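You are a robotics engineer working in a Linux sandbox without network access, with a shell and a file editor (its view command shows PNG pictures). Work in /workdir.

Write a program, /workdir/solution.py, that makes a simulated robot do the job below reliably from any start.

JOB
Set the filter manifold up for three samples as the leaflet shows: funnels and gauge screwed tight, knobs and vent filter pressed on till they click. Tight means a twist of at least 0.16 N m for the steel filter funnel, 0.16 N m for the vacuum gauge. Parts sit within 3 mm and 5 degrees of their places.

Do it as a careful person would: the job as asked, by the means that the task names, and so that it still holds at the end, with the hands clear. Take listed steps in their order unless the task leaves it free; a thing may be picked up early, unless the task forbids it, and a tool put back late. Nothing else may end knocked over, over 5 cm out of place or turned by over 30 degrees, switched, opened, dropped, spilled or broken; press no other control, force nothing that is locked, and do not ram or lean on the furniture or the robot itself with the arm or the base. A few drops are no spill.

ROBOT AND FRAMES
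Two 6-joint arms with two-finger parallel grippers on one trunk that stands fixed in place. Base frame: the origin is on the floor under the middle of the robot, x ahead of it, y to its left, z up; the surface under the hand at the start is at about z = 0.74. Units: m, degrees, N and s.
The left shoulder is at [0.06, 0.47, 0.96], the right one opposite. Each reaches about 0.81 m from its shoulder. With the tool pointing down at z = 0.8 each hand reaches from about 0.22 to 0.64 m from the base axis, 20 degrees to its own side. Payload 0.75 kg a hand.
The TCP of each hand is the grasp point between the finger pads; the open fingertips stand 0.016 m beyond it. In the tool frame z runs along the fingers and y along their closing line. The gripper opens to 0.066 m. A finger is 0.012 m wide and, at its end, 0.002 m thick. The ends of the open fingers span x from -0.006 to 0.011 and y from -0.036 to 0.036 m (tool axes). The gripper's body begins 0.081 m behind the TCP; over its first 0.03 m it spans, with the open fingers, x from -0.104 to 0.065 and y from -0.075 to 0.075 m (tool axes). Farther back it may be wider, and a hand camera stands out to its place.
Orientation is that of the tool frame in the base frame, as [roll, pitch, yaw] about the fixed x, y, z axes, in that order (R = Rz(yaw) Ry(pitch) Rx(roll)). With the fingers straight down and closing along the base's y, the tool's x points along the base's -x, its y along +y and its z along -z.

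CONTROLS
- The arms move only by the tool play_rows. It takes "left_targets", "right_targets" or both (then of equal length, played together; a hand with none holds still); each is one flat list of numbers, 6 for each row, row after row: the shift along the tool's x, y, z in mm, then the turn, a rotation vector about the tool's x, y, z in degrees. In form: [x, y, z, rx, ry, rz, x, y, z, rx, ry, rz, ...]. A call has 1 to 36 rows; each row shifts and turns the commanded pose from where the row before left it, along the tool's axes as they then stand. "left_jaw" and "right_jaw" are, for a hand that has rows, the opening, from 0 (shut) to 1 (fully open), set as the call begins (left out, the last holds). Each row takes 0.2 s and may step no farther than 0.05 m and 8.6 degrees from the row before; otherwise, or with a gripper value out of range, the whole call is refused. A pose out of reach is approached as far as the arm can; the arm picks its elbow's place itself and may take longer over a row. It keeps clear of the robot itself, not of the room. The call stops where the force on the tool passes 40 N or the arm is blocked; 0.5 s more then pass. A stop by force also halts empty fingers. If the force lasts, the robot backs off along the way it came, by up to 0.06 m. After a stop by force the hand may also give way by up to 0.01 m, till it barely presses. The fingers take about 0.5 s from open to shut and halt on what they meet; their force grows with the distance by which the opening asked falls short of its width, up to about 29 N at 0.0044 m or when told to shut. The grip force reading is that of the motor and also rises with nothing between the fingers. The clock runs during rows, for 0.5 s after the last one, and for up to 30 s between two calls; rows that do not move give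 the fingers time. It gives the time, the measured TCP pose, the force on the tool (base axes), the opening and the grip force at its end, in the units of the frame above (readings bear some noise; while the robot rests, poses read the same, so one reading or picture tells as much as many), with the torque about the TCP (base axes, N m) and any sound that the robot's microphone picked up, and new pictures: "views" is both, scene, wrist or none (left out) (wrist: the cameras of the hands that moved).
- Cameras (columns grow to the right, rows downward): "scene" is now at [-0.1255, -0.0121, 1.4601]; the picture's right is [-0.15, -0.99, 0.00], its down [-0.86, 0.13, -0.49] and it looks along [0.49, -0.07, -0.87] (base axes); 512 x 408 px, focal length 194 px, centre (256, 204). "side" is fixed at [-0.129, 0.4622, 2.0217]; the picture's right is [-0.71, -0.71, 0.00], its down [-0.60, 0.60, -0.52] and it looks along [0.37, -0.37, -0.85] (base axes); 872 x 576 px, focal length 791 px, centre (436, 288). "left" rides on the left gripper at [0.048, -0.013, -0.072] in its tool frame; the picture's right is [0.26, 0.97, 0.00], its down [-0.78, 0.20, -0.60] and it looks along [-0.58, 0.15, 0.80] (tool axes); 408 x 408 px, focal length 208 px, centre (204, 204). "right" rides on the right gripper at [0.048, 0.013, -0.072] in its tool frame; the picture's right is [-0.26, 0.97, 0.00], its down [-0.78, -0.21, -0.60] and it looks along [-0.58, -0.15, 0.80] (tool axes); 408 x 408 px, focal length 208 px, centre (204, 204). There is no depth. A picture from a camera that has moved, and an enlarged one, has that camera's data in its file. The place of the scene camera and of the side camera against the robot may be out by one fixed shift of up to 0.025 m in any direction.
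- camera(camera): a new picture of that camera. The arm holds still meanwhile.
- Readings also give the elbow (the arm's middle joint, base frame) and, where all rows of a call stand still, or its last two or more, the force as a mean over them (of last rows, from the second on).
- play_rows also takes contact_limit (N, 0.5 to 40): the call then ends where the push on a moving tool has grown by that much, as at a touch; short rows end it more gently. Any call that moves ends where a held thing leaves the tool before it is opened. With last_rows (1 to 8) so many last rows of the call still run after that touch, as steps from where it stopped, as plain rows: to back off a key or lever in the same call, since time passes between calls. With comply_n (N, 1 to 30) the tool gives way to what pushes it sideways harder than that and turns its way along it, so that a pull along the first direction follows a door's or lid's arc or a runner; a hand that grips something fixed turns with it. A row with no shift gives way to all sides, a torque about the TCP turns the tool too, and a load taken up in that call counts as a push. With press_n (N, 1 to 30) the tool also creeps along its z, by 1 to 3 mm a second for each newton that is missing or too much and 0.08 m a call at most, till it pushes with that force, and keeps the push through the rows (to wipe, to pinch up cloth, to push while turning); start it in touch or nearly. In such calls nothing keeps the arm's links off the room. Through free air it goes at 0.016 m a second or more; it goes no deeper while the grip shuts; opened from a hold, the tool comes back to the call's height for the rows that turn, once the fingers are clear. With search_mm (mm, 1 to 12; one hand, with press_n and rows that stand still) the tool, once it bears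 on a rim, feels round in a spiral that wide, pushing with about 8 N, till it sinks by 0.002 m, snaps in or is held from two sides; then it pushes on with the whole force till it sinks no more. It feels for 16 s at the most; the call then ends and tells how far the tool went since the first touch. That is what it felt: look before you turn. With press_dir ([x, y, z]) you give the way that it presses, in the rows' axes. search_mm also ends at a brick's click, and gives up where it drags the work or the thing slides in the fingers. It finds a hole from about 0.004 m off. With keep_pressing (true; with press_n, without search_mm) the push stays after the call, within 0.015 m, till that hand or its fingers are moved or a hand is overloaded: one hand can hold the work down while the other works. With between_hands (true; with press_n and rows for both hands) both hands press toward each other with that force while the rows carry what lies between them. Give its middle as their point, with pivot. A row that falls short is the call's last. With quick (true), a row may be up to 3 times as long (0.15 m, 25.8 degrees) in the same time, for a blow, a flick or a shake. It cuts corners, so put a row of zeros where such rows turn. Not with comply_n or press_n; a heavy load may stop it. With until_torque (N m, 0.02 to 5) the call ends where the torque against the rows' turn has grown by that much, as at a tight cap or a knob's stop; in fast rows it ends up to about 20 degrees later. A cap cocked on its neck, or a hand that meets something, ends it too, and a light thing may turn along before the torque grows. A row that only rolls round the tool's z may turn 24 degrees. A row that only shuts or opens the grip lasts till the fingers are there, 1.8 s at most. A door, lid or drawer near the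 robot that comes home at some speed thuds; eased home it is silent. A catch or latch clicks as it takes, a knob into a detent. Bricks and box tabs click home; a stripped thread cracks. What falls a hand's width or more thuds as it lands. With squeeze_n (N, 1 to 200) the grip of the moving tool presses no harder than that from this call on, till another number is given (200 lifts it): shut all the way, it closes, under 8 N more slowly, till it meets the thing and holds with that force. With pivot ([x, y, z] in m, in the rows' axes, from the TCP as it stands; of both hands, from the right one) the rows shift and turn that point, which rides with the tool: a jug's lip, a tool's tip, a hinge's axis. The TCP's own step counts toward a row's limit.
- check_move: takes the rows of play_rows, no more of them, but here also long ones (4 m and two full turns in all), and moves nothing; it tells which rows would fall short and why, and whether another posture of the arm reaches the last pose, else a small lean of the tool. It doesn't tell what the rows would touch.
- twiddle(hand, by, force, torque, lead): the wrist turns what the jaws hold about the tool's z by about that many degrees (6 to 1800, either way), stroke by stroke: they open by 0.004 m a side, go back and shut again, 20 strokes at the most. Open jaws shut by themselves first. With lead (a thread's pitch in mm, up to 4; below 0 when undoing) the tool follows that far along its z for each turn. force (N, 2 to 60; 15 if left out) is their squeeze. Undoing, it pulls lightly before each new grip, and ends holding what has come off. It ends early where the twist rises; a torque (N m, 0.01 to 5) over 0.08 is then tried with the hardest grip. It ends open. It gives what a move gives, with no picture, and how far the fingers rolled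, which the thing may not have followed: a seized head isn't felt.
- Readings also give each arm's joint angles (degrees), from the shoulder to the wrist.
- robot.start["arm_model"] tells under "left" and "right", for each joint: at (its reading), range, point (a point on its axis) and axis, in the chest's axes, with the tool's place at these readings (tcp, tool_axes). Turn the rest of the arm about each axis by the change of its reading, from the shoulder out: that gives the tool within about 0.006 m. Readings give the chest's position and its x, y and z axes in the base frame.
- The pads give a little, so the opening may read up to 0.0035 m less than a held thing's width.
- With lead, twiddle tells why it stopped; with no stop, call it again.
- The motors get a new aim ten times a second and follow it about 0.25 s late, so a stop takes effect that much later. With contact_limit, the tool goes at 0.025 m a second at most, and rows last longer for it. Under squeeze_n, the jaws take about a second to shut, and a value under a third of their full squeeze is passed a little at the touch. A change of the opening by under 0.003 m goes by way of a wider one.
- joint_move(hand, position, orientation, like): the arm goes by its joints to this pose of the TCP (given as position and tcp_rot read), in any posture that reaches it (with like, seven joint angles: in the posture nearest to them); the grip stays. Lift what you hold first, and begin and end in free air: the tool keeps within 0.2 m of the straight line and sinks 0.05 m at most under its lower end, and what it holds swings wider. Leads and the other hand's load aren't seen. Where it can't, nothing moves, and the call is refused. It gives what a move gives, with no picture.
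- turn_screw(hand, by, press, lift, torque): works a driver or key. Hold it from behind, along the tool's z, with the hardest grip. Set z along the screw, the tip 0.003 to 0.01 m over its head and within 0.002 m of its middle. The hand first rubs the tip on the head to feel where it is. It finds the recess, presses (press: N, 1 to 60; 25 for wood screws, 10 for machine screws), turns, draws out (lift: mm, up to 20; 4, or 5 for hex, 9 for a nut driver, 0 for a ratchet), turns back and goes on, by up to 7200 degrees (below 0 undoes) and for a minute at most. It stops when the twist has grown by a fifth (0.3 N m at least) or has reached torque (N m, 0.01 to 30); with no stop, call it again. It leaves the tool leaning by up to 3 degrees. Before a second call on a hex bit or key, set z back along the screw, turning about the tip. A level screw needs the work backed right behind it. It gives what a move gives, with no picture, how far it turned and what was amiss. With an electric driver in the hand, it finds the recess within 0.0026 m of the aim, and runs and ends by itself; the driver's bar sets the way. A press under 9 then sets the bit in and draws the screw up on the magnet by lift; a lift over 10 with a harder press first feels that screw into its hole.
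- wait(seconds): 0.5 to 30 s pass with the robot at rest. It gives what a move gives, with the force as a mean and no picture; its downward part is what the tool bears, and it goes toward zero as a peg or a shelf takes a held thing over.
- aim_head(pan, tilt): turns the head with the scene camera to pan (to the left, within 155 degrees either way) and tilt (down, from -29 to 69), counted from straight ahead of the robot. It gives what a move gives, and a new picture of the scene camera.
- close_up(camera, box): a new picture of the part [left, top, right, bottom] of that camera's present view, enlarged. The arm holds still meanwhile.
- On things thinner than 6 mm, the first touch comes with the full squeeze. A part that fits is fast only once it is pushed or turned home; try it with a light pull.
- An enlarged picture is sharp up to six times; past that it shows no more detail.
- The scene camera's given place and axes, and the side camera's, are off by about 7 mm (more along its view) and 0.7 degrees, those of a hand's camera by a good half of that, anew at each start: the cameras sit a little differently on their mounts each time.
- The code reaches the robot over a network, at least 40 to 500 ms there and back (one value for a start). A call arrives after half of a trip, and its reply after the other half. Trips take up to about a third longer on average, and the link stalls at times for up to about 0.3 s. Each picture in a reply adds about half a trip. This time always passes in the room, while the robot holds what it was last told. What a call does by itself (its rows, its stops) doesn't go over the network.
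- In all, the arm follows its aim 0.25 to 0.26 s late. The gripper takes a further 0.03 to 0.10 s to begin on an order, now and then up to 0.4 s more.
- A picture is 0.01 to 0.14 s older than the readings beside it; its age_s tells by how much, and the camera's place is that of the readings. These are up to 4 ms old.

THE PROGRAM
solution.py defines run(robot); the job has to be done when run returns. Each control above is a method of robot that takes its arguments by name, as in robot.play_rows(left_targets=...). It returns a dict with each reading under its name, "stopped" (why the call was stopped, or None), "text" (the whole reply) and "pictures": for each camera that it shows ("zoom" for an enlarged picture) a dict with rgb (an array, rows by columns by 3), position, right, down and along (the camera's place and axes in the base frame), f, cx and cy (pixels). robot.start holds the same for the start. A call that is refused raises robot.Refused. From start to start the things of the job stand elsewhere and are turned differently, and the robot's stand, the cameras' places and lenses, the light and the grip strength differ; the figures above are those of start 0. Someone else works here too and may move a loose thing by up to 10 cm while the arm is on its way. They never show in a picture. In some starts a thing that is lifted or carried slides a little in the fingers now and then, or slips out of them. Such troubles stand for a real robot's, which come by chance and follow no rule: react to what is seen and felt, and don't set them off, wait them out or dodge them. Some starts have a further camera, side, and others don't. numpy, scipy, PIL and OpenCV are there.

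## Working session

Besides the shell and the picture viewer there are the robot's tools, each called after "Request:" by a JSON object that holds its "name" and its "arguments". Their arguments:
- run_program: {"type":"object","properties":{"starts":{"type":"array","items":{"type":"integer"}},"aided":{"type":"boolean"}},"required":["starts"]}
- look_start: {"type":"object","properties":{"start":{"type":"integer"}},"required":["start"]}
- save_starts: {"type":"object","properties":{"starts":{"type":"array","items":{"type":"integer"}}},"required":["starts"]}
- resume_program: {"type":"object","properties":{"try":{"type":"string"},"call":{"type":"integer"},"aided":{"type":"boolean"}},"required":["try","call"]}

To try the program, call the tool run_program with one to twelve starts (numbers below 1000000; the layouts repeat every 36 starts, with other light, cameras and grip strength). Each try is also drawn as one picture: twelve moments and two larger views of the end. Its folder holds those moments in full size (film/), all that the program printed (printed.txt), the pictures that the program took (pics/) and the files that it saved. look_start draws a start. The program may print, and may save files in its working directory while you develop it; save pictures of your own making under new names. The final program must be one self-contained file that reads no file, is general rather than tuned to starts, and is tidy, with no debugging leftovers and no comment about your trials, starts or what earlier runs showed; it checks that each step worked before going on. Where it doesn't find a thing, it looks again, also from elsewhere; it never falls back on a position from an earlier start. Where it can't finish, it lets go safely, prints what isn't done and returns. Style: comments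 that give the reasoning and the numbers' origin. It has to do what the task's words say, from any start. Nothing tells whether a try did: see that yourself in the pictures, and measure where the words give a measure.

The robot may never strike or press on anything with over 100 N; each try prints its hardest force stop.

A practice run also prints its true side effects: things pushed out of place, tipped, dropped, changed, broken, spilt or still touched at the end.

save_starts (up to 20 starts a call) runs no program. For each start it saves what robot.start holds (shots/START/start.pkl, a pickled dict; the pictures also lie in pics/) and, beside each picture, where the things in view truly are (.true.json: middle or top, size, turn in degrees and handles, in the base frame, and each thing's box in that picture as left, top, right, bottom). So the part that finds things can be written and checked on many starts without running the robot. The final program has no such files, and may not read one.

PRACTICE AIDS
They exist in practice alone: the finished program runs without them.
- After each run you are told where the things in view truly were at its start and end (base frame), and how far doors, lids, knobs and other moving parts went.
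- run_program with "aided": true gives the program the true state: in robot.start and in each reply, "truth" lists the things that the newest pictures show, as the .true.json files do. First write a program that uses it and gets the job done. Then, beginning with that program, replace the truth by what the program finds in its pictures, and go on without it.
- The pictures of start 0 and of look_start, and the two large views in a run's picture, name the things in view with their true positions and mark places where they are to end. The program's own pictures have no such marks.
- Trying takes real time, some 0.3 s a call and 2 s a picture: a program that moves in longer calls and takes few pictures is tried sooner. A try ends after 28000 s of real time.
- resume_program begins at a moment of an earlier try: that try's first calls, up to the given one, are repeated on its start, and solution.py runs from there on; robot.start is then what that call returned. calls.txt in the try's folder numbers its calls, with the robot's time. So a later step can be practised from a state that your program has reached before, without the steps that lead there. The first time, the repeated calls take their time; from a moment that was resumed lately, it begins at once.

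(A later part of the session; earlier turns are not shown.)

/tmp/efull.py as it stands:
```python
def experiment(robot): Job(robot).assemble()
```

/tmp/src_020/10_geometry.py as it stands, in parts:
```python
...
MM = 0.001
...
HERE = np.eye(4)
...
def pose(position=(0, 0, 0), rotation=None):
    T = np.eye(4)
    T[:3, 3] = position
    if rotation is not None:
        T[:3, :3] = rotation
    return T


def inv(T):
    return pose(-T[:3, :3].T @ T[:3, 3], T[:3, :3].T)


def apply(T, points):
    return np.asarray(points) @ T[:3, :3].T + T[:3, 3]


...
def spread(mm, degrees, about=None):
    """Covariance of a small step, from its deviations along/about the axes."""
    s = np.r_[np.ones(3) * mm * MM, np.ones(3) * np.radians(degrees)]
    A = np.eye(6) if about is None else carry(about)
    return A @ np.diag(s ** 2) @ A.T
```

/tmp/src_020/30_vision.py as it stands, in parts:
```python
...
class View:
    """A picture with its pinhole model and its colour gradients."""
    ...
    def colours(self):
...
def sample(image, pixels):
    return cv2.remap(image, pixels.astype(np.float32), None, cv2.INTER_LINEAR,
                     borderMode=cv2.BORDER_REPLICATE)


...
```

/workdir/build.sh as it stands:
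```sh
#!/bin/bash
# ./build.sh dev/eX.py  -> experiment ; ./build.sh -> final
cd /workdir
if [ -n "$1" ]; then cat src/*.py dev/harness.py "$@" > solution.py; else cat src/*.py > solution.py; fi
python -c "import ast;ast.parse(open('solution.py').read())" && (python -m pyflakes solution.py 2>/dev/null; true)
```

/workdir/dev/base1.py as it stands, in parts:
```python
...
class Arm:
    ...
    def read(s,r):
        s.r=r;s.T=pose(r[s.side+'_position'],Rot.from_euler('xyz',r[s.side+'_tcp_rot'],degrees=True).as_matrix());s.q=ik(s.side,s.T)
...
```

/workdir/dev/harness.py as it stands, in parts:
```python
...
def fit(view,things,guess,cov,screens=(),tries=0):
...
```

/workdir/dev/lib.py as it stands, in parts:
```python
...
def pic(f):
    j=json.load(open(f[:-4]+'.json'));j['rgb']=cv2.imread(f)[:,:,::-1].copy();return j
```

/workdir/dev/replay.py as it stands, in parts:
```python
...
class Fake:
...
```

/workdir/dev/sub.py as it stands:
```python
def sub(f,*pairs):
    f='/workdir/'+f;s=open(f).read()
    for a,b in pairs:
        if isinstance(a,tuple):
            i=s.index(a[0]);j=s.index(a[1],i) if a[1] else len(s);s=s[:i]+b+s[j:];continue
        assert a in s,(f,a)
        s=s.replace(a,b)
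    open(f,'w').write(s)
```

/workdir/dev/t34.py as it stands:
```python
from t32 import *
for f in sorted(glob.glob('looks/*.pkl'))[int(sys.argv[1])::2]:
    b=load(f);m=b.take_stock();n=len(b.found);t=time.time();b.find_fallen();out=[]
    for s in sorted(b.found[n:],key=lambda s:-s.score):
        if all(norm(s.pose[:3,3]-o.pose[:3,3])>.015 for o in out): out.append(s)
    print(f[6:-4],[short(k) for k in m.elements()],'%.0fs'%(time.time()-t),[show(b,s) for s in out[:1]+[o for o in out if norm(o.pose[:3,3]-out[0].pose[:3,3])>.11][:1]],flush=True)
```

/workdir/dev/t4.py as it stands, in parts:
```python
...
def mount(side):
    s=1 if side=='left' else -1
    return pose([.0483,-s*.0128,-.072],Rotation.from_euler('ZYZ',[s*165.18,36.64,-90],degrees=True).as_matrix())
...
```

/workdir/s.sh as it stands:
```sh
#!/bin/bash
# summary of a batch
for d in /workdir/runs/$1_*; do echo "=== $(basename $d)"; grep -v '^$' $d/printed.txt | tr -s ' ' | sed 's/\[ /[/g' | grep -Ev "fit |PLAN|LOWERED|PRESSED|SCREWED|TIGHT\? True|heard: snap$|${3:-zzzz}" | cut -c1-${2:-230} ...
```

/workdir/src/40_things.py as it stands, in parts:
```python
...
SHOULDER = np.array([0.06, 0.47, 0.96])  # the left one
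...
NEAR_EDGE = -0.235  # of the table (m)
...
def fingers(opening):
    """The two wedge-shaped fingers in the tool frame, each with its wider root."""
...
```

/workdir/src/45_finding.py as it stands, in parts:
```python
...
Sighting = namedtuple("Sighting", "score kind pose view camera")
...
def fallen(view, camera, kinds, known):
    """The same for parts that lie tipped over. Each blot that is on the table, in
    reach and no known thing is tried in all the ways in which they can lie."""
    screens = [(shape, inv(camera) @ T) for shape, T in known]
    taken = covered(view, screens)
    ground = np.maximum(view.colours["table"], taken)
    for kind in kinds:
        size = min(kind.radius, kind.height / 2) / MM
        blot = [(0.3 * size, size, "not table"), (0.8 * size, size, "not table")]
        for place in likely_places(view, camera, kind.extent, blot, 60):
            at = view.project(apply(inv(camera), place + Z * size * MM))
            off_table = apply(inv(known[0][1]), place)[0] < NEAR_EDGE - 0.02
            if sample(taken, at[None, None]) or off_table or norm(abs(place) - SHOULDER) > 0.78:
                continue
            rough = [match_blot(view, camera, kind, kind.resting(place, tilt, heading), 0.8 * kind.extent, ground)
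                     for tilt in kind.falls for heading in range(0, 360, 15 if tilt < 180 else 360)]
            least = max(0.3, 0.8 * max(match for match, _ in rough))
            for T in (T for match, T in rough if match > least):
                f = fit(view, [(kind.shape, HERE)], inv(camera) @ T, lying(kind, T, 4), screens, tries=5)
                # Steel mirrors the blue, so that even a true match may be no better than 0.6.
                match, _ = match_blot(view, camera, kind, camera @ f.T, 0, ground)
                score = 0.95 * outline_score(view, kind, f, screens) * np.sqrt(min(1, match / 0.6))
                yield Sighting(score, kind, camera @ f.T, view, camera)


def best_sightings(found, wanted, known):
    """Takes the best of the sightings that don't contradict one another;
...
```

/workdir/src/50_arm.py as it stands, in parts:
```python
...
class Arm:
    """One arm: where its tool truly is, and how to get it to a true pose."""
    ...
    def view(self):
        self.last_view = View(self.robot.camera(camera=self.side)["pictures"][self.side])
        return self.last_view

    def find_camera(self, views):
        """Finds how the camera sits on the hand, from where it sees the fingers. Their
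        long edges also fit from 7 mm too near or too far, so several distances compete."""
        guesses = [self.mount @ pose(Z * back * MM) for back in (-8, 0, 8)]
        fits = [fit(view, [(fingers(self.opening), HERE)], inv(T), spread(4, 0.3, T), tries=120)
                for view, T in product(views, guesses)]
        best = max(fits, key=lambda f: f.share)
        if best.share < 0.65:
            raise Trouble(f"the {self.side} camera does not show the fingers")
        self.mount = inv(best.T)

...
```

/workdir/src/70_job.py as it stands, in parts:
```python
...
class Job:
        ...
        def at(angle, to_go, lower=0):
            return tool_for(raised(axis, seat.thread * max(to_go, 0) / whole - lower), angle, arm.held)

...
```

```bash
cd /workdir/dev && cat > /tmp/ed.py <<'EOF'
exec(open('/workdir/dev/sub.py').read())
sub('src/45_finding.py',
("""    ground = np.maximum(view.colours["table"], taken)
    for kind in kinds:""","""    ground = np.maximum(view.colours["table"], taken)

    def possible(place):
        return apply(inv(known[0][1]), place)[0] > NEAR_EDGE and norm(abs(place) - SHOULDER) < 0.78

    for kind in kinds:"""),
("""            off_table = apply(inv(known[0][1]), place)[0] < NEAR_EDGE - 0.02
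            if sample(taken, at[None, None]) or off_table or norm(abs(place) - SHOULDER) > 0.78:
""","""            if sample(taken, at[None, None]) or not possible(place + 0.02 * X):
"""),
("""                yield Sighting(score, kind, camera @ f.T, view, camera)


def best_s""","""                if possible(apply(camera @ f.T, kind.middle)):
                    yield Sighting(score, kind, camera @ f.T, view, camera)


def best_s"""))
EOF
python /tmp/ed.py
cat > t36.py <<'EOF'
from replay import *
np.set_printoptions(precision=1)
for d in sorted(glob.glob('../runs/0[12][0578]_*'))[int(sys.argv[1])::2]:
    if '010_' in d: continue
    R=Fake(d);out=[]
    for side in('left','right'):
        a=Arm(R,side);n=next(n for n,f in R.P.items() if side in f)
        V=[View(R.start['pictures'][side]),View(pic(R.P[n]))]
        m0=a.mount.copy()
        guesses=[m0@pose(Z*b*MM) for b in(-8,0,8)]
        F=[fit(v,[(fingers(.066),HERE)],inv(T),spread(4,.3,T),tries=120) for v,T in product(V,guesses)]
        F.sort(key=lambda f:-f.share);p=np.array([inv(f.T)[:3,3]*1e3 for f in F])-m0[:3,3]*1e3
        other=[(round(f.share,2),round(norm(q-p[0]),1)) for f,q in zip(F,p) if norm(q-p[0])>1.5]
        out.append('%s %.2f %s agree %d %s'%(side[0],F[0].share,p[0],6-len(other),[(float(a),float(b)) for a,b in other[:1]]))
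    print(d[8:],*out,flush=True)
EOF
(python t36.py 0 > /tmp/o0 2>&1 & python t36.py 1 > /tmp/o1 2>&1; wait); cat /tmp/o0 /tmp/o1 | tr -s ' '
```

```text
015_start1 l 0.94 [-1.6 -0.1 -2.2] agree 6 [] r 0.87 [-5.4 4. 2. ] agree 6 []
015_start11 l 0.90 [-2.5 1.7 -3.9] agree 6 [] r 0.86 [ 8.5 -0.2 -4.1] agree 4 [(0.63, 7.5)]
015_start2 l 0.84 [0.4 5.5 2.1] agree 6 [] r 0.84 [ 2.7 -1.6 -0.1] agree 6 []
015_start4 l 0.92 [1. 3.7 1.3] agree 6 [] r 0.85 [-2.6 -2.3 5.4] agree 6 []
015_start6 l 0.93 [ 3.1 -0.7 3.5] agree 6 [] r 0.82 [ 1.7 0.3 -4.6] agree 6 []
017_start43 l 0.96 [10.6 0.7 -6.1] agree 4 [(0.62, 7.6)] r 0.86 [-3. 0.9 -2.6] agree 6 []
017_start48 l 0.84 [-0. 1.8 -0.6] agree 6 [] r 0.83 [ 1.4 5.9 -0.1] agree 6 []
017_start51 l 0.96 [ 7. -1.3 -5. ] agree 5 [(0.58, 7.1)] r 0.89 [ 7.3 -1.4 -7. ] agree 4 [(0.62, 8.1)]
017_start53 l 0.83 [ 3.6 0.4 -1.4] agree 6 [] r 0.86 [ 2. -1.5 -1.5] agree 6 []
017_start76 l 0.92 [ 4.3 -0.3 -6.4] agree 6 [] r 0.92 [ 6. -0.8 -6. ] agree 4 [(0.71, 9.2)]
017_start85 l 0.93 [-2. -0.9 0.8] agree 6 [] r 0.80 [ 6.1 -3.9 -5.1] agree 5 [(0.4, 11.2)]
018_start10 l 0.93 [-2.4 -1.8 1.5] agree 6 [] r 0.84 [-3. -0.8 3.8] agree 6 []
018_start3 l 0.86 [ 4.6 1.8 -2.2] agree 6 [] r 0.87 [ 3.6 -1.1 0.5] agree 6 []
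018_start6 l 0.93 [ 3.1 -0.7 3.5] agree 6 [] r 0.82 [ 1.7 0.3 -4.6] agree 6 []
020_start42 l 0.91 [-2.3 -3.6 2.1] agree 6 [] r 0.83 [ 2.3 3.7 -8.8] agree 4 [(0.71, 8.2)]
020_start47 l 0.94 [ 7.2 3.1 -5.6] agree 4 [(0.58, 11.2)] r 0.87 [-5.2 -0.5 0.1] agree 6 []
020_start53 l 0.83 [ 3.6 0.4 -1.4] agree 6 [] r 0.86 [ 2. -1.5 -1.5] agree 6 []
020_start74 l 0.78 [-4. 1.1 1. ] agree 6 [] r 0.80 [ 2. -0.8 1.3] agree 6 []
020_start77 l 0.91 [ 4.7 3.6 -2.1] agree 6 [] r 0.91 [-3.9 -2.7 5.1] agree 5 [(0.6, 3.4)]
020_start86 l 0.84 [-0.1 0.5 -4.5] agree 6 [] r 0.80 [ 1.4 -1.2 -1. ] agree 6 []
015_start0 l 0.95 [0.3 3.7 3.9] agree 6 [] r 0.83 [-5.9 6. 8.2] agree 6 []
015_start10 l 0.93 [-2.4 -1.8 1.5] agree 6 [] r 0.84 [-3. -0.8 3.8] agree 6 []
015_start13 l 0.92 [-2.4 -1.8 -5.5] agree 6 [] r 0.86 [-1.3 1.2 -2.1] agree 6 []
015_start39 l 0.91 [-0.7 -4.5 5.9] agree 6 [] r 0.79 [ 6. 3.8 -7.8] agree 4 [(0.69, 7.8)]
015_start44 l 0.89 [ 4.1 -1.6 -6.4] agree 6 [] r 0.90 [-0.5 4.1 -5.2] agree 4 [(0.69, 8.0)]
017_start41 l 0.92 [ 3.8 -0.5 1.3] agree 6 [] r 0.80 [ 8.4 3.1 -6.5] agree 4 [(0.66, 8.3)]
017_start45 l 0.80 [1.1 2.8 1.8] agree 6 [] r 0.91 [ 5.5 3.5 -7.1] agree 4 [(0.7, 8.0)]
017_start50 l 0.86 [-4.7 2.7 1.8] agree 5 [(0.41, 13.9)] r 0.86 [2. 0.6 1.7] agree 6 []
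017_start52 l 0.92 [ 4.7 3.2 -3.4] agree 6 [] r 0.81 [ 2. 1.3 -0.4] agree 6 []
017_start72 l 0.88 [-3.9 -1.8 -1.2] agree 6 [] r 0.91 [ 4.3 -1.2 -0.8] agree 6 []
017_start78 l 0.93 [-1.2 3.4 1.8] agree 6 [] r 0.80 [ 0.4 1.4 -0.2] agree 6 []
018_start1 l 0.94 [-1.6 -0.1 -2.2] agree 6 [] r 0.87 [-5.4 4. 2. ] agree 6 []
018_start2 l 0.84 [0.4 5.5 2.1] agree 6 [] r 0.84 [ 2.7 -1.6 -0.1] agree 6 []
018_start5 l 0.91 [ 1.6 3.2 -4. ] agree 6 [] r 0.89 [-3.5 -2.7 -0.3] agree 6 []
020_start40 l 0.91 [-1.5 1.9 -1.1] agree 6 [] r 0.85 [-3.8 1.2 2.8] agree 6 []
020_start46 l 0.94 [-0.8 -3.1 0. ] agree 6 [] r 0.89 [ 1.3 1.7 -4.5] agree 6 []
020_start49 l 0.92 [ 5.7 -0.1 -9.3] agree 4 [(0.7, 9.1)] r 0.86 [-4.1 1.7 0.9] agree 6 []
020_start73 l 0.85 [ 4.2 -1.9 -3. ] agree 5 [(0.57, 7.1)] r 0.89 [ 4. 1.4 -1.6] agree 6 []
020_start75 l 0.91 [0.2 5.3 4.2] agree 6 [] r 0.91 [ 2.1 -0.3 -1.1] agree 6 []
020_start79 l 0.95 [-2.1 4.6 3.8] agree 6 [] r 0.90 [-0.2 -1.7 -0.1] agree 6 []
```

```bash
cd /workdir && sed -i 's/for back in (-8, 0, 8)/for back in (-12, -4, 4, 12)/' src/50_arm.py && cd dev && (python t34.py 0 > /tmp/o0 2>&1 & python t34.py 1 > /tmp/o1 2>&1; wait); cat /tmp/o0 /tmp/o1; cd .. && ./build.sh dev/e8.py && rm -rf /tmp/src_021 && cp -r src /tmp/src_021 && cp solution.py /tmp/efull.py
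```

```text
017_start45_496 ['funnel'] 36s ['funnel 0.45 (211,-35) v8 t95 h155', 'funnel 0.17 (358,-955) v2 t94 h-4']
017_start53_533 ['funnel', 'funnel'] 31s ['funnel 0.66 (273,-126) v1 t91 h-85', 'funnel 0.43 (298,-13) v8 t88 h-107']
018_start10_64 ['funnel'] 25s ['funnel 0.56 (373,-713) v2 t90 h14', 'funnel 0.17 (190,87) v9 t88 h-179']
018_start2_138 ['gauge'] 61s ['gauge 0.63 (494,-642) v2 t52 h-14', 'gauge 0.45 (211,-590) v6 t86 h0']
018_start3_90 ['gauge'] 56s ['gauge 0.72 (478,-668) v12 t52 h-8', 'gauge 0.31 (460,-889) v12 t46 h-90']
018_start5_68 ['funnel'] 28s ['funnel 0.64 (504,-598) v2 t90 h-6', 'funnel 0.30 (735,-544) v12 t87 h97']
020_start47_443 ['funnel'] 26s ['funnel 0.53 (368,-5) v1 t90 h78', 'funnel 0.29 (766,-447) v6 t114 h-85']
020_start75_548 ['funnel'] 25s ['funnel 0.51 (553,-17) v4 t91 h39', 'funnel 0.18 (504,-895) v12 t100 h-9']
017_start53_401 ['funnel'] 28s ['funnel 0.64 (295,-97) v1 t91 h-82', 'funnel 0.21 (326,-949) v6 t105 h-15']
018_start10_113 ['vent'] 69s ['vent 0.58 (389,-711) v5 t56 h-76', 'vent 0.42 (646,-72) v4 t91 h89']
018_start1_113 ['knob', 'funnel'] 28s ['knob 0.89 (576,-597) v12 t88 h13', 'funnel 0.67 (446,151) v0 t91 h-44']
018_start2_62 ['funnel'] 21s ['funnel 0.64 (487,-633) v2 t91 h-34', 'funnel 0.25 (539,-930) v12 t108 h-21']
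018_start5_134 ['vent'] 68s ['vent 0.67 (531,-653) v12 t57 h55', 'vent 0.45 (698,-172) v11 t85 h104']
018_start6_61 ['funnel'] 33s ['funnel 0.70 (445,-616) v6 t91 h6', 'funnel 0.22 (503,-946) v12 t105 h-17']
020_start75_407 ['funnel'] 25s ['funnel 0.49 (554,-17) v4 t91 h39', 'funnel 0.18 (450,-898) v5 t99 h-11']
020_start86_450 ['funnel'] 35s ['funnel 0.58 (288,164) v0 t91 h110', 'funnel 0.23 (573,-386) v7 t78 h-7']
```

Request:
{"name": "run_program", "arguments": {"starts": [42,75,80,81,82,83,84,87,88,89,108,109], "aided": true}}

```text
start 42: the program ran to its end; ended at 1519 s after 575 calls; force stops 0; side effects: none; picture: runs/021_start42/film.png
truly, at the start (base frame, m): steel filter support middle [0.319, 0.126, 0.746], turned 180.0 degrees; green membrane holder middle [0.249, 0.234, 0.745], turned 124.0 degrees; red seal ring middle [0.293, -0.765, 0.745], turned -141.0 degrees; funnel lid middle [0.503, -0.414, 0.753], turned 106.0 degrees; steel filter support middle [0.326, 0.041, 0.746], turned -58.0 degrees; green membrane holder middle [0.518, 0.057, 0.745], turned -93.0 degrees; red seal ring middle [0.546, -0.541, 0.745], turned 175.0 degrees; funnel lid middle [0.348, -0.681, 0.753], turned 58.0 degrees; steel filter support middle [0.243, 0.126, 0.746], turned 108.0 degrees; green membrane holder middle [0.418, 0.1, 0.745], turned -118.0 degrees; red seal ring middle [0.596, -0.668, 0.745], turned -161.0 degrees; funnel lid middle [0.361, -0.546, 0.753], turned -118.0 degrees; steel filter funnel middle [0.554, -0.043, 0.786], turned -85.0 degrees; yellow valve knob middle [0.191, -0.743, 0.749], turned -70.0 degrees; steel filter funnel middle [0.254, -0.149, 0.786], turned -30.0 degrees; yellow valve knob middle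 [0.216, -0.569, 0.749], turned 59.0 degrees
truly, at the end (base frame, m): steel filter support middle [0.385, -0.25, 0.813], turned 29.0 degrees; green membrane holder middle [0.385, -0.345, 0.821], turned -176.0 degrees; red seal ring middle [0.385, -0.345, 0.828], turned -7.0 degrees; funnel lid middle [0.385, -0.345, 0.897], turned 45.0 degrees; steel filter support middle [0.386, -0.155, 0.813], turned -58.0 degrees; green membrane holder middle [0.385, -0.25, 0.821], turned -168.0 degrees; red seal ring middle [0.385, -0.25, 0.828], turned -170.0 degrees; funnel lid middle [0.385, -0.249, 0.897], turned 87.0 degrees; steel filter support middle [0.385, -0.345, 0.813], turned -177.0 degrees; green membrane holder middle [0.386, -0.154, 0.821], turned 166.0 degrees; red seal ring middle [0.385, -0.155, 0.828], turned -86.0 degrees; funnel lid middle [0.385, -0.156, 0.897], turned -103.0 degrees; steel filter funnel middle [0.385, -0.345, 0.844], turned -40.0 degrees; yellow valve knob middle [0.329, -0.155, 0.789], turned 170.0 degrees; steel filter funnel middle [0.385, -0.155, 0.844], turned -90.0 degrees; yellow valve knob middle [0.329, -0.345, 0.789], turned -121.0 degrees

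start 75: the program ran to its end; ended at 1471 s after 618 calls; force stops 0; side effects: none; picture: runs/021_start75/film.png
truly, at the start (base frame, m): steel filter support middle [0.286, -0.119, 0.746], turned -68.0 degrees; green membrane holder middle [0.515, 0.178, 0.745], turned -1.0 degrees; red seal ring middle [0.291, -0.419, 0.745], turned 135.0 degrees; funnel lid middle [0.367, -0.594, 0.753], turned -17.0 degrees; steel filter support middle [0.35, 0.246, 0.746], turned 77.0 degrees; green membrane holder middle [0.312, 0.075, 0.745], turned -122.0 degrees; red seal ring middle [0.563, -0.593, 0.745], turned -139.0 degrees; funnel lid middle [0.562, -0.414, 0.753], turned 170.0 degrees; steel filter support middle [0.395, 0.056, 0.746], turned 20.0 degrees; green membrane holder middle [0.337, 0.333, 0.745], turned 71.0 degrees; red seal ring middle [0.281, -0.505, 0.745], turned 9.0 degrees; funnel lid middle [0.69, -0.496, 0.753], turned 65.0 degrees; steel filter funnel middle [0.567, -0.142, 0.786], turned -47.0 degrees; yellow valve knob middle [0.5, -0.499, 0.749], turned -128.0 degrees; steel filter funnel middle [0.567, 0.054, 0.786], turned -129.0 degrees; yellow valve knob middle [0.403, -0.758, 0.749], turned 103.0 degrees
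truly, at the end (base frame, m): steel filter support middle [0.436, -0.105, 0.813], turned -53.0 degrees; green membrane holder middle [0.436, -0.294, 0.821], turned -17.0 degrees; red seal ring middle [0.434, -0.2, 0.828], turned 90.0 degrees; funnel lid middle [0.436, -0.199, 0.897], turned 13.0 degrees; green membrane holder middle [0.436, -0.105, 0.821], turned -121.0 degrees; red seal ring middle [0.436, -0.105, 0.828], turned -64.0 degrees; funnel lid middle [0.435, -0.105, 0.897], turned 171.0 degrees; steel filter support middle [0.435, -0.294, 0.813], turned -10.0 degrees; red seal ring middle [0.435, -0.294, 0.828], turned 99.0 degrees; funnel lid middle [0.435, -0.295, 0.897], turned 81.0 degrees; steel filter funnel middle [0.435, -0.105, 0.844], turned -124.0 degrees; yellow valve knob middle [0.379, -0.2, 0.789], turned -129.0 degrees; steel filter funnel middle [0.435, -0.295, 0.844], turned 112.0 degrees; yellow valve knob middle [0.379, -0.105, 0.789], turned -27.0 degrees; steel filter funnel middle [0.435, -0.2, 0.844], turned 17.0 degrees; yellow valve knob middle [0.379, -0.295, 0.789], turned -143.0 degrees

start 80: the program ran to its end; ended at 1261 s after 565 calls; force stops 0; side effects: none; picture: runs/021_start80/film.png
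truly, at the start (base frame, m): steel filter support middle [0.484, 0.137, 0.746], turned -145.0 degrees; green membrane holder middle [0.396, 0.272, 0.745], turned 102.0 degrees; red seal ring middle [0.294, -0.432, 0.745], turned -43.0 degrees; funnel lid middle [0.499, -0.808, 0.753], turned -32.0 degrees; steel filter support middle [0.288, -0.019, 0.746], turned 7.0 degrees; green membrane holder middle [0.558, 0.063, 0.745], turned 14.0 degrees; red seal ring middle [0.506, -0.58, 0.745], turned -66.0 degrees; funnel lid middle [0.359, -0.637, 0.753], turned -77.0 degrees; steel filter support middle [0.526, 0.219, 0.746], turned 52.0 degrees; green membrane holder middle [0.255, 0.095, 0.745], turned 113.0 degrees; red seal ring middle [0.299, -0.78, 0.745], turned 152.0 degrees; funnel lid middle [0.686, -0.609, 0.753], turned 130.0 degrees; steel filter funnel middle [0.345, 0.119, 0.786], turned 177.0 degrees; yellow valve knob middle [0.279, -0.535, 0.749], turned -40.0 degrees; steel filter funnel middle [0.615, -0.067, 0.786], turned 17.0 degrees; yellow valve knob middle [0.408, -0.744, 0.749], turned -121.0 degrees
truly, at the end (base frame, m): steel filter support middle [0.435, -0.25, 0.813], turned -161.0 degrees; red seal ring middle [0.436, -0.345, 0.828], turned 77.0 degrees; funnel lid middle [0.436, -0.25, 0.897], turned -2.0 degrees; steel filter support middle [0.435, -0.155, 0.813], turned 36.0 degrees; green membrane holder middle [0.435, -0.25, 0.821], turned -76.0 degrees; red seal ring middle [0.435, -0.155, 0.828], turned 8.0 degrees; funnel lid middle [0.434, -0.155, 0.897], turned -48.0 degrees; steel filter support middle [0.436, -0.345, 0.813], turned 37.0 degrees; green membrane holder middle [0.436, -0.345, 0.821], turned 172.0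 degrees; red seal ring middle [0.435, -0.25, 0.828], turned -164.0 degrees; funnel lid middle [0.435, -0.345, 0.897], turned -110.0 degrees; steel filter funnel middle [0.435, -0.155, 0.844], turned 102.0 degrees; yellow valve knob middle [0.379, -0.25, 0.789], turned -41.0 degrees; steel filter funnel middle [0.435, -0.345, 0.844], turned 76.0 degrees; yellow valve knob middle [0.379, -0.155, 0.789], turned -92.0 degrees; steel filter funnel middle [0.435, -0.25, 0.844], turned -119.0 degrees

start 81: the program ran to its end; ended at 1280 s after 565 calls; force stops 0; side effects: none; picture: runs/021_start81/film.png
truly, at the start (base frame, m): steel filter support middle [0.573, -0.047, 0.746], turned -5.0 degrees; green membrane holder middle [0.279, -0.257, 0.745], turned 146.0 degrees; red seal ring middle [0.423, -0.691, 0.745], turned -63.0 degrees; funnel lid middle [0.566, -0.299, 0.753], turned -34.0 degrees; steel filter support middle [0.336, 0.154, 0.746], turned 72.0 degrees; green membrane holder middle [0.603, 0.089, 0.745], turned 6.0 degrees; red seal ring middle [0.684, -0.637, 0.745], turned 6.0 degrees; funnel lid middle [0.514, -0.543, 0.753], turned 173.0 degrees; steel filter support middle [0.269, 0.133, 0.746], turned -84.0 degrees; green membrane holder middle [0.525, 0.23, 0.745], turned 11.0 degrees; red seal ring middle [0.38, -0.517, 0.745], turned 20.0 degrees; funnel lid middle [0.434, -0.786, 0.753], turned 20.0 degrees; steel filter funnel middle [0.352, 0.038, 0.786], turned -91.0 degrees; yellow valve knob middle [0.269, -0.578, 0.749], turned 27.0 degrees; steel filter funnel middle [0.477, 0.113, 0.786], turned -6.0 degrees; yellow valve knob middle [0.354, -0.705, 0.749], turned 88.0 degrees
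truly, at the end (base frame, m): steel filter support middle [0.435, -0.344, 0.813], turned -80.0 degrees; green membrane holder middle [0.435, -0.154, 0.821], turned 176.0 degrees; red seal ring middle [0.436, -0.154, 0.828], turned 43.0 degrees; funnel lid middle [0.435, -0.344, 0.897], turned -109.0 degrees; steel filter support middle [0.435, -0.25, 0.813], turned -17.0 degrees; green membrane holder middle [0.436, -0.344, 0.821], turned -84.0 degrees; red seal ring middle [0.436, -0.345, 0.828], turned 81.0 degrees; funnel lid middle [0.435, -0.155, 0.897], turned 174.0 degrees; steel filter support middle [0.435, -0.154, 0.813], turned -114.0 degrees; green membrane holder middle [0.435, -0.249, 0.821], turned 12.0 degrees; red seal ring middle [0.436, -0.249, 0.828], turned 126.0 degrees; funnel lid middle [0.434, -0.25, 0.897], turned 50.0 degrees; steel filter funnel middle [0.435, -0.155, 0.844], turned -81.0 degrees; yellow valve knob middle [0.379, -0.345, 0.789], turned 27.0 degrees; steel filter funnel middle [0.435, -0.345, 0.844], turned -20.0 degrees; yellow valve knob middle [0.379, -0.25, 0.789], turned 102.0 degrees

start 82: the program ran to its end; ended at 1484 s after 541 calls; force stops 0; side effects: mf seal on the floor; picture: runs/021_start82/film.png
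truly, at the start (base frame, m): steel filter support middle [0.284, 0.002, 0.746], turned 26.0 degrees; green membrane holder middle [0.285, -0.076, 0.745], turned 174.0 degrees; red seal ring middle [0.567, -0.32, 0.745], turned 115.0 degrees; funnel lid middle [0.558, -0.431, 0.753], turned 147.0 degrees; steel filter support middle [0.35, 0.212, 0.746], turned -11.0 degrees; green membrane holder middle [0.465, 0.022, 0.745], turned 109.0 degrees; red seal ring middle [0.29, -0.467, 0.745], turned -17.0 degrees; funnel lid middle [0.327, -0.823, 0.753], turned 94.0 degrees; steel filter support middle [0.33, 0.328, 0.746], turned -62.0 degrees; green membrane holder middle [0.614, 0.009, 0.745], turned -80.0 degrees; red seal ring middle [0.599, -0.623, 0.745], turned 122.0 degrees; funnel lid middle [0.504, -0.693, 0.753], turned -133.0 degrees; steel filter funnel middle [0.465, 0.099, 0.786], turned -90.0 degrees; yellow valve knob middle [0.514, -0.516, 0.749], turned -97.0 degrees; steel filter funnel middle [0.595, -0.112, 0.786], turned 8.0 degrees; yellow valve knob middle [0.25, -0.678, 0.749], turned -133.0 degrees
truly, at the end (base frame, m): steel filter support middle [0.434, -0.155, 0.813], turned -19.0 degrees; green membrane holder middle [0.434, -0.155, 0.821], turned 178.0 degrees; red seal ring middle [0.434, -0.25, 0.828], turned 24.0 degrees; funnel lid middle [0.558, -0.431, 0.753], turned 147.0 degrees; steel filter support middle [0.435, -0.345, 0.813], turned 3.0 degrees; green membrane holder middle [0.435, -0.25, 0.821], turned 64.0 degrees; red seal ring middle [0.434, -0.155, 0.828], turned -17.0 degrees; funnel lid middle [0.327, -0.823, 0.753], turned 94.0 degrees; steel filter support middle [0.435, -0.25, 0.813], turned 163.0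 degrees; green membrane holder middle [0.435, -0.346, 0.821], turned -159.0 degrees; red seal ring middle [0.845, -1.194, 0.005], turned 42.0 degrees; funnel lid middle [0.504, -0.693, 0.753], turned -133.0 degrees; steel filter funnel middle [0.465, 0.099, 0.786], turned -90.0 degrees; yellow valve knob middle [0.379, -0.25, 0.789], turned -67.0 degrees; steel filter funnel middle [0.595, -0.112, 0.786], turned 8.0 degrees; yellow valve knob middle [0.379, -0.155, 0.789], turned 93.0 degrees

start 83: the program ran to its end; ended at 1917 s after 697 calls; force stops 0; side effects: mf funnel on the floor; picture: runs/021_start83/film.png
truly, at the start (base frame, m): steel filter support middle [0.349, -0.074, 0.746], turned -22.0 degrees; green membrane holder middle [0.502, 0.129, 0.745], turned 17.0 degrees; red seal ring middle [0.544, -0.549, 0.745], turned -133.0 degrees; funnel lid middle [0.61, -0.378, 0.753], turned 117.0 degrees; steel filter support middle [0.362, 0.061, 0.746], turned -133.0 degrees; green membrane holder middle [0.661, 0.182, 0.745], turned -161.0 degrees; red seal ring middle [0.323, -0.451, 0.745], turned -52.0 degrees; funnel lid middle [0.402, -0.802, 0.753], turned -33.0 degrees; steel filter support middle [0.369, 0.181, 0.746], turned 30.0 degrees; green membrane holder middle [0.62, -0.06, 0.745], turned 118.0 degrees; red seal ring middle [0.337, -0.521, 0.745], turned -5.0 degrees; funnel lid middle [0.426, -0.609, 0.753], turned -113.0 degrees; steel filter funnel middle [0.458, 0.015, 0.786], turned -122.0 degrees; yellow valve knob middle [0.477, -0.758, 0.749], turned -38.0 degrees; steel filter funnel middle [0.588, 0.038, 0.786], turned -151.0 degrees; yellow valve knob middle [0.522, -0.683, 0.749], turned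 176.0 degrees
truly, at the end (base frame, m): steel filter support middle [0.485, -0.154, 0.813], turned -111.0 degrees; red seal ring middle [0.485, -0.154, 0.828], turned -58.0 degrees; funnel lid middle [0.61, -0.378, 0.753], turned 117.0 degrees; steel filter support middle [0.485, -0.25, 0.813], turned -164.0 degrees; green membrane holder middle [0.486, -0.154, 0.821], turned -176.0 degrees; red seal ring middle [0.485, -0.345, 0.828], turned 37.0 degrees; funnel lid middle [0.402, -0.802, 0.753], turned -33.0 degrees; steel filter support middle [0.485, -0.345, 0.813], turned -162.0 degrees; green membrane holder middle [0.485, -0.344, 0.821], turned 133.0 degrees; red seal ring middle [0.486, -0.25, 0.828], turned 55.0 degrees; funnel lid middle [0.426, -0.609, 0.753], turned -113.0 degrees; steel filter funnel middle [0.485, -0.155, 0.844], turned 177.0 degrees; yellow valve knob middle [0.429, -0.345, 0.789], turned -39.0 degrees; steel filter funnel middle [0.485, -0.25, 0.844], turned 180.0 degrees; yellow valve knob middle [0.429, -0.155, 0.789], turned 26.0 degrees; steel filter funnel middle [0.048, -0.314, 0.029], turned -76.0 degrees

start 84: the program ran to its end; ended at 1549 s after 651 calls; force stops 0; side effects: none; picture: runs/021_start84/film.png
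truly, at the start (base frame, m): steel filter support middle [0.346, -0.1, 0.746], turned -172.0 degrees; green membrane holder middle [0.641, -0.11, 0.745], turned -120.0 degrees; red seal ring middle [0.603, -0.253, 0.745], turned 111.0 degrees; funnel lid middle [0.55, -0.455, 0.753], turned -34.0 degrees; steel filter support middle [0.368, 0.204, 0.746], turned -143.0 degrees; green membrane holder middle [0.382, 0.378, 0.745], turned 28.0 degrees; red seal ring middle [0.338, -0.18, 0.745], turned 174.0 degrees; funnel lid middle [0.312, -0.446, 0.753], turned 9.0 degrees; steel filter support middle [0.38, 0.131, 0.746], turned 177.0 degrees; green membrane holder middle [0.504, 0.195, 0.745], turned 125.0 degrees; red seal ring middle [0.439, -0.609, 0.745], turned -60.0 degrees; funnel lid middle [0.565, -0.664, 0.753], turned -165.0 degrees; steel filter funnel middle [0.591, 0.136, 0.786], turned -63.0 degrees; yellow valve knob middle [0.63, -0.443, 0.749], turned -25.0 degrees; steel filter funnel middle [0.493, 0.108, 0.786], turned -104.0 degrees; yellow valve knob middle [0.623, -0.329, 0.749], turned 65.0 degrees
truly, at the end (base frame, m): steel filter support middle [0.485, -0.055, 0.813], turned -156.0 degrees; green membrane holder middle [0.486, -0.245, 0.821], turned -76.0 degrees; red seal ring middle [0.485, -0.244, 0.828], turned -113.0 degrees; funnel lid middle [0.485, -0.054, 0.897], turned -18.0 degrees; steel filter support middle [0.485, -0.15, 0.813], turned 157.0 degrees; green membrane holder middle [0.485, -0.055, 0.821], turned -16.0 degrees; red seal ring middle [0.485, -0.055, 0.828], turned -171.0 degrees; funnel lid middle [0.485, -0.149, 0.897], turned 9.0 degrees; steel filter support middle [0.485, -0.245, 0.813], turned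 -109.0 degrees; green membrane holder middle [0.485, -0.15, 0.821], turned 80.0 degrees; red seal ring middle [0.486, -0.151, 0.828], turned -29.0 degrees; funnel lid middle [0.485, -0.245, 0.897], turned -135.0 degrees; steel filter funnel middle [0.485, -0.245, 0.844], turned -78.0 degrees; yellow valve knob middle [0.429, -0.055, 0.789], turned 155.0 degrees; steel filter funnel middle [0.485, -0.055, 0.844], turned -74.0 degrees; yellow valve knob middle [0.429, -0.15, 0.789], turned 111.0 degrees

start 87: the program ran to its end; ended at 1143 s after 515 calls; force stops 0; side effects: none; picture: runs/021_start87/film.png
truly, at the start (base frame, m): steel filter support middle [0.3, 0.055, 0.746], turned -141.0 degrees; green membrane holder middle [0.399, 0.041, 0.745], turned 70.0 degrees; red seal ring middle [0.345, -0.767, 0.745], turned 63.0 degrees; funnel lid middle [0.576, -0.319, 0.753], turned -168.0 degrees; steel filter support middle [0.324, -0.128, 0.746], turned 169.0 degrees; green membrane holder middle [0.568, 0.01, 0.745], turned 36.0 degrees; red seal ring middle [0.495, -0.731, 0.745], turned 77.0 degrees; funnel lid middle [0.588, -0.61, 0.753], turned 21.0 degrees; steel filter support middle [0.485, 0.091, 0.746], turned -149.0 degrees; green membrane holder middle [0.578, 0.274, 0.745], turned -68.0 degrees; red seal ring middle [0.339, -0.69, 0.745], turned -82.0 degrees; funnel lid middle [0.381, -0.549, 0.753], turned -109.0 degrees; steel filter funnel middle [0.301, 0.141, 0.786], turned 23.0 degrees; yellow valve knob middle [0.251, -0.474, 0.749], turned 59.0 degrees; steel filter funnel middle [0.298, -0.044, 0.786], turned 57.0 degrees; yellow valve knob middle [0.255, -0.139, 0.749], turned 177.0 degrees
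truly, at the end (base frame, m): steel filter support middle [0.435, -0.25, 0.813], turned 129.0 degrees; green membrane holder middle [0.436, -0.154, 0.821], turned 115.0 degrees; red seal ring middle [0.436, -0.25, 0.828], turned 123.0 degrees; funnel lid middle [0.435, -0.344, 0.897], turned -33.0 degrees; steel filter support middle [0.435, -0.155, 0.813], turned 94.0 degrees; green membrane holder middle [0.435, -0.345, 0.821], turned -144.0 degrees; red seal ring middle [0.436, -0.155, 0.828], turned 167.0 degrees; funnel lid middle [0.434, -0.25, 0.897], turned 36.0 degrees; steel filter support middle [0.435, -0.345, 0.813], turned 151.0 degrees; green membrane holder middle [0.435, -0.25, 0.821], turned -53.0 degrees; red seal ring middle [0.435, -0.345, 0.828], turned 52.0 degrees; funnel lid middle [0.435, -0.154, 0.897], turned -94.0 degrees; steel filter funnel middle [0.435, -0.25, 0.844], turned -7.0 degrees; yellow valve knob middle [0.379, -0.25, 0.789], turned -151.0 degrees; steel filter funnel middle [0.435, -0.155, 0.844], turned -3.0 degrees; yellow valve knob middle [0.379, -0.345, 0.789], turned 148.0 degrees

start 88: the program ran to its end; ended at 1535 s after 552 calls; force stops 0; side effects: none; picture: runs/021_start88/film.png
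truly, at the start (base frame, m): steel filter support middle [0.383, 0.227, 0.746], turned -75.0 degrees; green membrane holder middle [0.504, 0.18, 0.745], turned 162.0 degrees; red seal ring middle [0.55, -0.241, 0.745], turned -129.0 degrees; funnel lid middle [0.465, -0.584, 0.753], turned 176.0 degrees; steel filter support middle [0.514, 0.106, 0.746], turned 34.0 degrees; green membrane holder middle [0.518, 0.259, 0.745], turned 86.0 degrees; red seal ring middle [0.323, -0.629, 0.745], turned -154.0 degrees; funnel lid middle [0.564, -0.734, 0.753], turned 14.0 degrees; steel filter support middle [0.315, -0.12, 0.746], turned -156.0 degrees; green membrane holder middle [0.288, 0.097, 0.745], turned 172.0 degrees; red seal ring middle [0.645, -0.437, 0.745], turned -137.0 degrees; funnel lid middle [0.373, -0.524, 0.753], turned 66.0 degrees; steel filter funnel middle [0.563, 0.017, 0.786], turned -97.0 degrees; yellow valve knob middle [0.407, -0.758, 0.749], turned 164.0 degrees; steel filter funnel middle [0.374, 0.351, 0.786], turned -120.0 degrees; yellow valve knob middle [0.293, -0.373, 0.749], turned 45.0 degrees
truly, at the end (base frame, m): steel filter support middle [0.435, -0.2, 0.813], turned -135.0 degrees; green membrane holder middle [0.435, -0.2, 0.821], turned -18.0 degrees; red seal ring middle [0.436, -0.2, 0.828], turned -70.0 degrees; funnel lid middle [0.435, -0.105, 0.897], turned -169.0 degrees; steel filter support middle [0.435, -0.295, 0.813], turned 4.0 degrees; green membrane holder middle [0.435, -0.294, 0.821], turned 11.0 degrees; red seal ring middle [0.436, -0.106, 0.828], turned -64.0 degrees; funnel lid middle [0.435, -0.199, 0.897], turned 44.0 degrees; steel filter support middle [0.435, -0.104, 0.813], turned -95.0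 degrees; green membrane holder middle [0.435, -0.105, 0.821], turned 142.0 degrees; red seal ring middle [0.435, -0.295, 0.828], turned 28.0 degrees; funnel lid middle [0.436, -0.295, 0.897], turned 66.0 degrees; steel filter funnel middle [0.435, -0.295, 0.844], turned -112.0 degrees; yellow valve knob middle [0.379, -0.2, 0.789], turned -166.0 degrees; steel filter funnel middle [0.435, -0.105, 0.844], turned 135.0 degrees; yellow valve knob middle [0.379, -0.295, 0.789], turned -45.0 degrees

start 89: the program ran to its end; ended at 1233 s after 564 calls; force stops 0; side effects: none; picture: runs/021_start89/film.png
truly, at the start (base frame, m): steel filter support middle [0.367, -0.166, 0.746], turned 44.0 degrees; green membrane holder middle [0.48, 0.012, 0.745], turned 179.0 degrees; red seal ring middle [0.496, -0.641, 0.745], turned -17.0 degrees; funnel lid middle [0.61, -0.596, 0.753], turned 77.0 degrees; steel filter support middle [0.439, 0.21, 0.746], turned 120.0 degrees; green membrane holder middle [0.577, 0.146, 0.745], turned -100.0 degrees; red seal ring middle [0.316, -0.725, 0.745], turned 58.0 degrees; funnel lid middle [0.317, -0.633, 0.753], turned 128.0 degrees; steel filter support middle [0.4, 0.067, 0.746], turned 89.0 degrees; green membrane holder middle [0.321, -0.006, 0.745], turned 116.0 degrees; red seal ring middle [0.465, -0.81, 0.745], turned -33.0 degrees; funnel lid middle [0.377, -0.54, 0.753], turned 154.0 degrees; steel filter funnel middle [0.484, 0.113, 0.786], turned -23.0 degrees; yellow valve knob middle [0.586, -0.524, 0.749], turned -8.0 degrees; steel filter funnel middle [0.613, -0.106, 0.786], turned 13.0 degrees; yellow valve knob middle [0.498, -0.555, 0.749], turned 111.0 degrees
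truly, at the end (base frame, m): steel filter support middle [0.485, -0.155, 0.813], turned 104.0 degrees; green membrane holder middle [0.485, -0.345, 0.821], turned 59.0 degrees; red seal ring middle [0.485, -0.25, 0.828], turned 14.0 degrees; funnel lid middle [0.486, -0.155, 0.897], turned 93.0 degrees; steel filter support middle [0.485, -0.345, 0.813], turned 30.0 degrees; green membrane holder middle [0.485, -0.25, 0.821], turned -100.0 degrees; red seal ring middle [0.486, -0.345, 0.828], turned -167.0 degrees; funnel lid middle [0.485, -0.25, 0.897], turned -127.0 degrees; steel filter support middle [0.485, -0.25, 0.813], turned 14.0 degrees; green membrane holder middle [0.485, -0.155, 0.821], turned 115.0 degrees; red seal ring middle [0.485, -0.155, 0.828], turned 73.0 degrees; funnel lid middle [0.485, -0.345, 0.897], turned 176.0 degrees; steel filter funnel middle [0.485, -0.25, 0.844], turned -68.0 degrees; yellow valve knob middle [0.429, -0.345, 0.789], turned 67.0 degrees; steel filter funnel middle [0.485, -0.345, 0.844], turned 58.0 degrees; yellow valve knob middle [0.429, -0.25, 0.789], turned 111.0 degrees

start 108: the program ran to its end; ended at 1424 s after 604 calls; force stops 0; side effects: none; picture: runs/021_start108/film.png
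truly, at the start (base frame, m): steel filter support middle [0.275, 0.211, 0.746], turned -34.0 degrees; green membrane holder middle [0.662, 0.197, 0.745], turned -72.0 degrees; red seal ring middle [0.367, -0.732, 0.745], turned 32.0 degrees; funnel lid middle [0.607, -0.482, 0.753], turned 47.0 degrees; steel filter support middle [0.481, 0.147, 0.746], turned 177.0 degrees; green membrane holder middle [0.4, 0.077, 0.745], turned 55.0 degrees; red seal ring middle [0.495, -0.544, 0.745], turned -91.0 degrees; funnel lid middle [0.405, -0.517, 0.753], turned -106.0 degrees; steel filter support middle [0.307, 0.084, 0.746], turned 161.0 degrees; green membrane holder middle [0.394, 0.323, 0.745], turned -69.0 degrees; red seal ring middle [0.311, -0.456, 0.745], turned -10.0 degrees; funnel lid middle [0.59, -0.621, 0.753], turned 6.0 degrees; steel filter funnel middle [0.572, 0.067, 0.786], turned -180.0 degrees; yellow valve knob middle [0.461, -0.697, 0.749], turned 86.0 degrees; steel filter funnel middle [0.57, -0.108, 0.786], turned -124.0 degrees; yellow valve knob middle [0.332, -0.374, 0.749], turned -93.0 degrees
truly, at the end (base frame, m): steel filter support middle [0.435, -0.199, 0.813], turned -80.0 degrees; green membrane holder middle [0.435, -0.294, 0.821], turned -103.0 degrees; red seal ring middle [0.434, -0.105, 0.828], turned 136.0 degrees; funnel lid middle [0.434, -0.295, 0.897], turned 76.0 degrees; steel filter support middle [0.435, -0.294, 0.813], turned -93.0 degrees; green membrane holder middle [0.436, -0.199, 0.821], turned -67.0 degrees; red seal ring middle [0.435, -0.294, 0.828], turned 14.0 degrees; funnel lid middle [0.435, -0.2, 0.897], turned -92.0 degrees; steel filter support middle [0.434, -0.105, 0.813], turned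 162.0 degrees; green membrane holder middle [0.434, -0.105, 0.821], turned -24.0 degrees; red seal ring middle [0.436, -0.198, 0.828], turned -11.0 degrees; funnel lid middle [0.435, -0.105, 0.897], turned 21.0 degrees; steel filter funnel middle [0.435, -0.295, 0.844], turned -180.0 degrees; yellow valve knob middle [0.379, -0.105, 0.789], turned -63.0 degrees; steel filter funnel middle [0.435, -0.105, 0.844], turned -153.0 degrees; yellow valve knob middle [0.379, -0.295, 0.789], turned -63.0 degrees

start 109: the program ran to its end; ended at 1286 s after 576 calls; force stops 0; side effects: none; picture: runs/021_start109/film.png
truly, at the start (base frame, m): steel filter support middle [0.257, -0.172, 0.746], turned -3.0 degrees; green membrane holder middle [0.272, 0.288, 0.745], turned -177.0 degrees; red seal ring middle [0.359, -0.567, 0.745], turned 33.0 degrees; funnel lid middle [0.547, -0.478, 0.753], turned -71.0 degrees; steel filter support middle [0.279, 0.118, 0.746], turned 97.0 degrees; green membrane holder middle [0.272, 0.197, 0.745], turned -86.0 degrees; red seal ring middle [0.232, -0.695, 0.745], turned 12.0 degrees; funnel lid middle [0.586, -0.735, 0.753], turned 93.0 degrees; steel filter support middle [0.597, 0.085, 0.746], turned 17.0 degrees; green membrane holder middle [0.557, -0.013, 0.745], turned 148.0 degrees; red seal ring middle [0.467, -0.608, 0.745], turned 122.0 degrees; funnel lid middle [0.275, -0.522, 0.753], turned 74.0 degrees; steel filter funnel middle [0.367, 0.345, 0.786], turned -22.0 degrees; yellow valve knob middle [0.396, -0.644, 0.749], turned 43.0 degrees; steel filter funnel middle [0.289, -0.06, 0.786], turned 123.0 degrees; yellow valve knob middle [0.407, -0.459, 0.749], turned -122.0 degrees
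truly, at the end (base frame, m): steel filter support middle [0.435, -0.2, 0.813], turned -33.0 degrees; green membrane holder middle [0.435, -0.2, 0.821], turned 154.0 degrees; red seal ring middle [0.435, -0.2, 0.828], turned 47.0 degrees; funnel lid middle [0.435, -0.199, 0.897], turned 19.0 degrees; steel filter support middle [0.435, -0.105, 0.813], turned 66.0 degrees; green membrane holder middle [0.435, -0.105, 0.821], turned -40.0 degrees; red seal ring middle [0.436, -0.105, 0.828], turned 133.0 degrees; funnel lid middle [0.435, -0.295, 0.897], turned -131.0 degrees; steel filter support middle [0.435, -0.295, 0.813], turned 17.0 degrees; green membrane holder middle [0.435, -0.295, 0.821], turned -47.0 degrees; red seal ring middle [0.435, -0.294, 0.828], turned -133.0 degrees; funnel lid middle [0.435, -0.105, 0.897], turned 89.0 degrees; steel filter funnel middle [0.435, -0.295, 0.844], turned -22.0 degrees; yellow valve knob middle [0.379, -0.105, 0.789], turned -121.0 degrees; steel filter funnel middle [0.435, -0.105, 0.844], turned 62.0 degrees; yellow valve knob middle [0.379, -0.2, 0.789], turned 178.0 degrees
```

```bash
cd /workdir && ./s.sh 021 140 "STOP|^real|is set up|missing" 14; cat dev/t21.py dev/lg.py
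```

```text
=== 021_start108
Setback: the seal ring does not sit right.
#335 t=796 CLEAR []
=== 021_start109
Setback: the valve knob is not where it was.
#36 t=109 CLEAR []
=== 021_start42
=== 021_start75
Setback: the right hand was stopped: stopped in row 11 (right hand): the held thing left the tool; the commanded pose is now the measured on
#491 t=1151 CLEAR [('r', [303.0, -65.0, 964.0], 0.0)]
=== 021_start80
=== 021_start81
Setback: the vent filter is not where it was.
#120 t=299 CLEAR []
=== 021_start82
Setback: the right hand was stopped: stopped in row 12 (right hand): the held thing left the tool; the commanded pose is now the measured on
#59 t=157 CLEAR [('r', [381.0, -493.0, 860.0], 0.0)]
Setback: the right hand was stopped: stopped in row 10 (right hand): the held thing left the tool; the commanded pose is now the measured on
#285 t=698 CLEAR [('r', [360.0, -44.0, 879.0], 0.0)]
Setback: the right hand was stopped: stopped in row 24 (right hand): the held thing left the tool; the commanded pose is now the measured on
#322 t=775 CLEAR [('r', [419.0, -167.0, 929.0], 0.0)]
 #324 t=778 play_rows: None heard: thud, thud
 TILTED red seal ring [0.845, -1.194, 0.005] 180
Setback: no seal ring is in sight and in reach.
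#383 t=936 CLEAR []
 TILTED red seal ring [0.845, -1.194, 0.005] 180
Setback: no seal ring is in sight and in reach.
#409 t=1004 CLEAR []
 TILTED red seal ring [0.845, -1.194, 0.005] 180
=== 021_start83
Setback: the right hand was stopped: stopped in row 11 (right hand): the held thing left the tool; the commanded pose is now the measured on
#190 t=463 CLEAR [('r', [357.0, -84.0, 886.0], 0.0)]
Setback: the right hand was stopped: stopped in row 20 (right hand): the held thing left the tool; the commanded pose is now the measured on
#420 t=990 CLEAR [('r', [470.0, -267.0, 945.0], 0.0)]
Setback: the right hand was stopped: stopped in row 14 (right hand): the held thing left the tool; the commanded pose is now the measured on
#469 t=1143 CLEAR [('r', [318.0, -187.0, 971.0], 0.0)]
Setback: no funnel is in sight and in reach.
#539 t=1349 CLEAR []
Setback: no funnel is in sight and in reach.
#565 t=1416 CLEAR []
 TILTED steel filter funnel [0.048, -0.314, 0.029] 91
Setback: no funnel is in sight and in reach.
#591 t=1511 CLEAR []
 TILTED steel filter funnel [0.048, -0.314, 0.029] 91
=== 021_start84
=== 021_start87
=== 021_start88
Setback: the vent filter is not where it was.
#117 t=353 CLEAR []
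=== 021_start89
Setback: the right hand was stopped: stopped in row 13 (right hand): the held thing left the tool; the commanded pose is now the measured on
#521 t=1162 CLEAR [('r', [457.0, -431.0, 960.0], 0.0)]
from lib import *
np.set_printoptions(precision=0)
for d in sorted(glob.glob('/workdir/runs/%s_*'%sys.argv[1])):
    LOG,DATA=pickle.load(open(d+'/log.pkl','rb'))
    for i,(n,kw,r) in enumerate(LOG):
        if r.get('stopped') and 'left the tool' in r['stopped']:
            side='left' if 'left_targets' in kw else 'right'
            print(d[-10:],i+1,'rows',len(kw[side+'_targets'])//6,r['stopped'][:20],'from',np.array(LOG[i-1][2][side+'_position'])*1e3,'to',np.array(r[side+'_position'])*1e3,r.get('heard'),[x[2].get('heard') for x in LOG[i+1:i+5]])
            before={}
            for _,_,q in LOG[:i]:
                for t in q.get('truth') or []: before[(t['name'],tuple(np.round(t['centre'],2)))]=1
            seen=set()
            for _,_,q in LOG[i:i+14]:
                for t in q.get('truth') or []:
                    k=(t['name'],tuple(np.round(t['centre'],2)))
                    if k not in before and k not in seen: seen.add(k);print('    ',t)
from lib import *
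np.set_printoptions(precision=1)
LOG,DATA=pickle.load(open(glob.glob('/workdir/runs/%s/log.pkl'%sys.argv[1])[0],'rb'))
side=sys.argv[4] if len(sys.argv)>4 else 'right'
for i in range(int(sys.argv[2]),min(len(LOG),int(sys.argv[3]))+1):
    n,kw,r=LOG[i-1]
    if 't' not in r: continue
    o={k.replace(side+'_',''):(round(v,2) if isinstance(v,float) else v) for k,v in kw.items() if not isinstance(v,list) and k!='hand'}
    print(i,n[:4],len(kw.get(side+'_targets',[]))//6,o or '',(np.array(r[side+'_position'])*1e3).round(1).tolist(),'q5 %.0f'%r[side+'_joint angles'][6],'w %.1f'%(r[side+'_grip_width']*1e3),'F',np.round(r[side+'_wrist_force']).astype(int).tolist(),'Mz',r[side+'_ft_torque'][2],'STOP' if r['stopped'] else '',r.get('heard',''))
```

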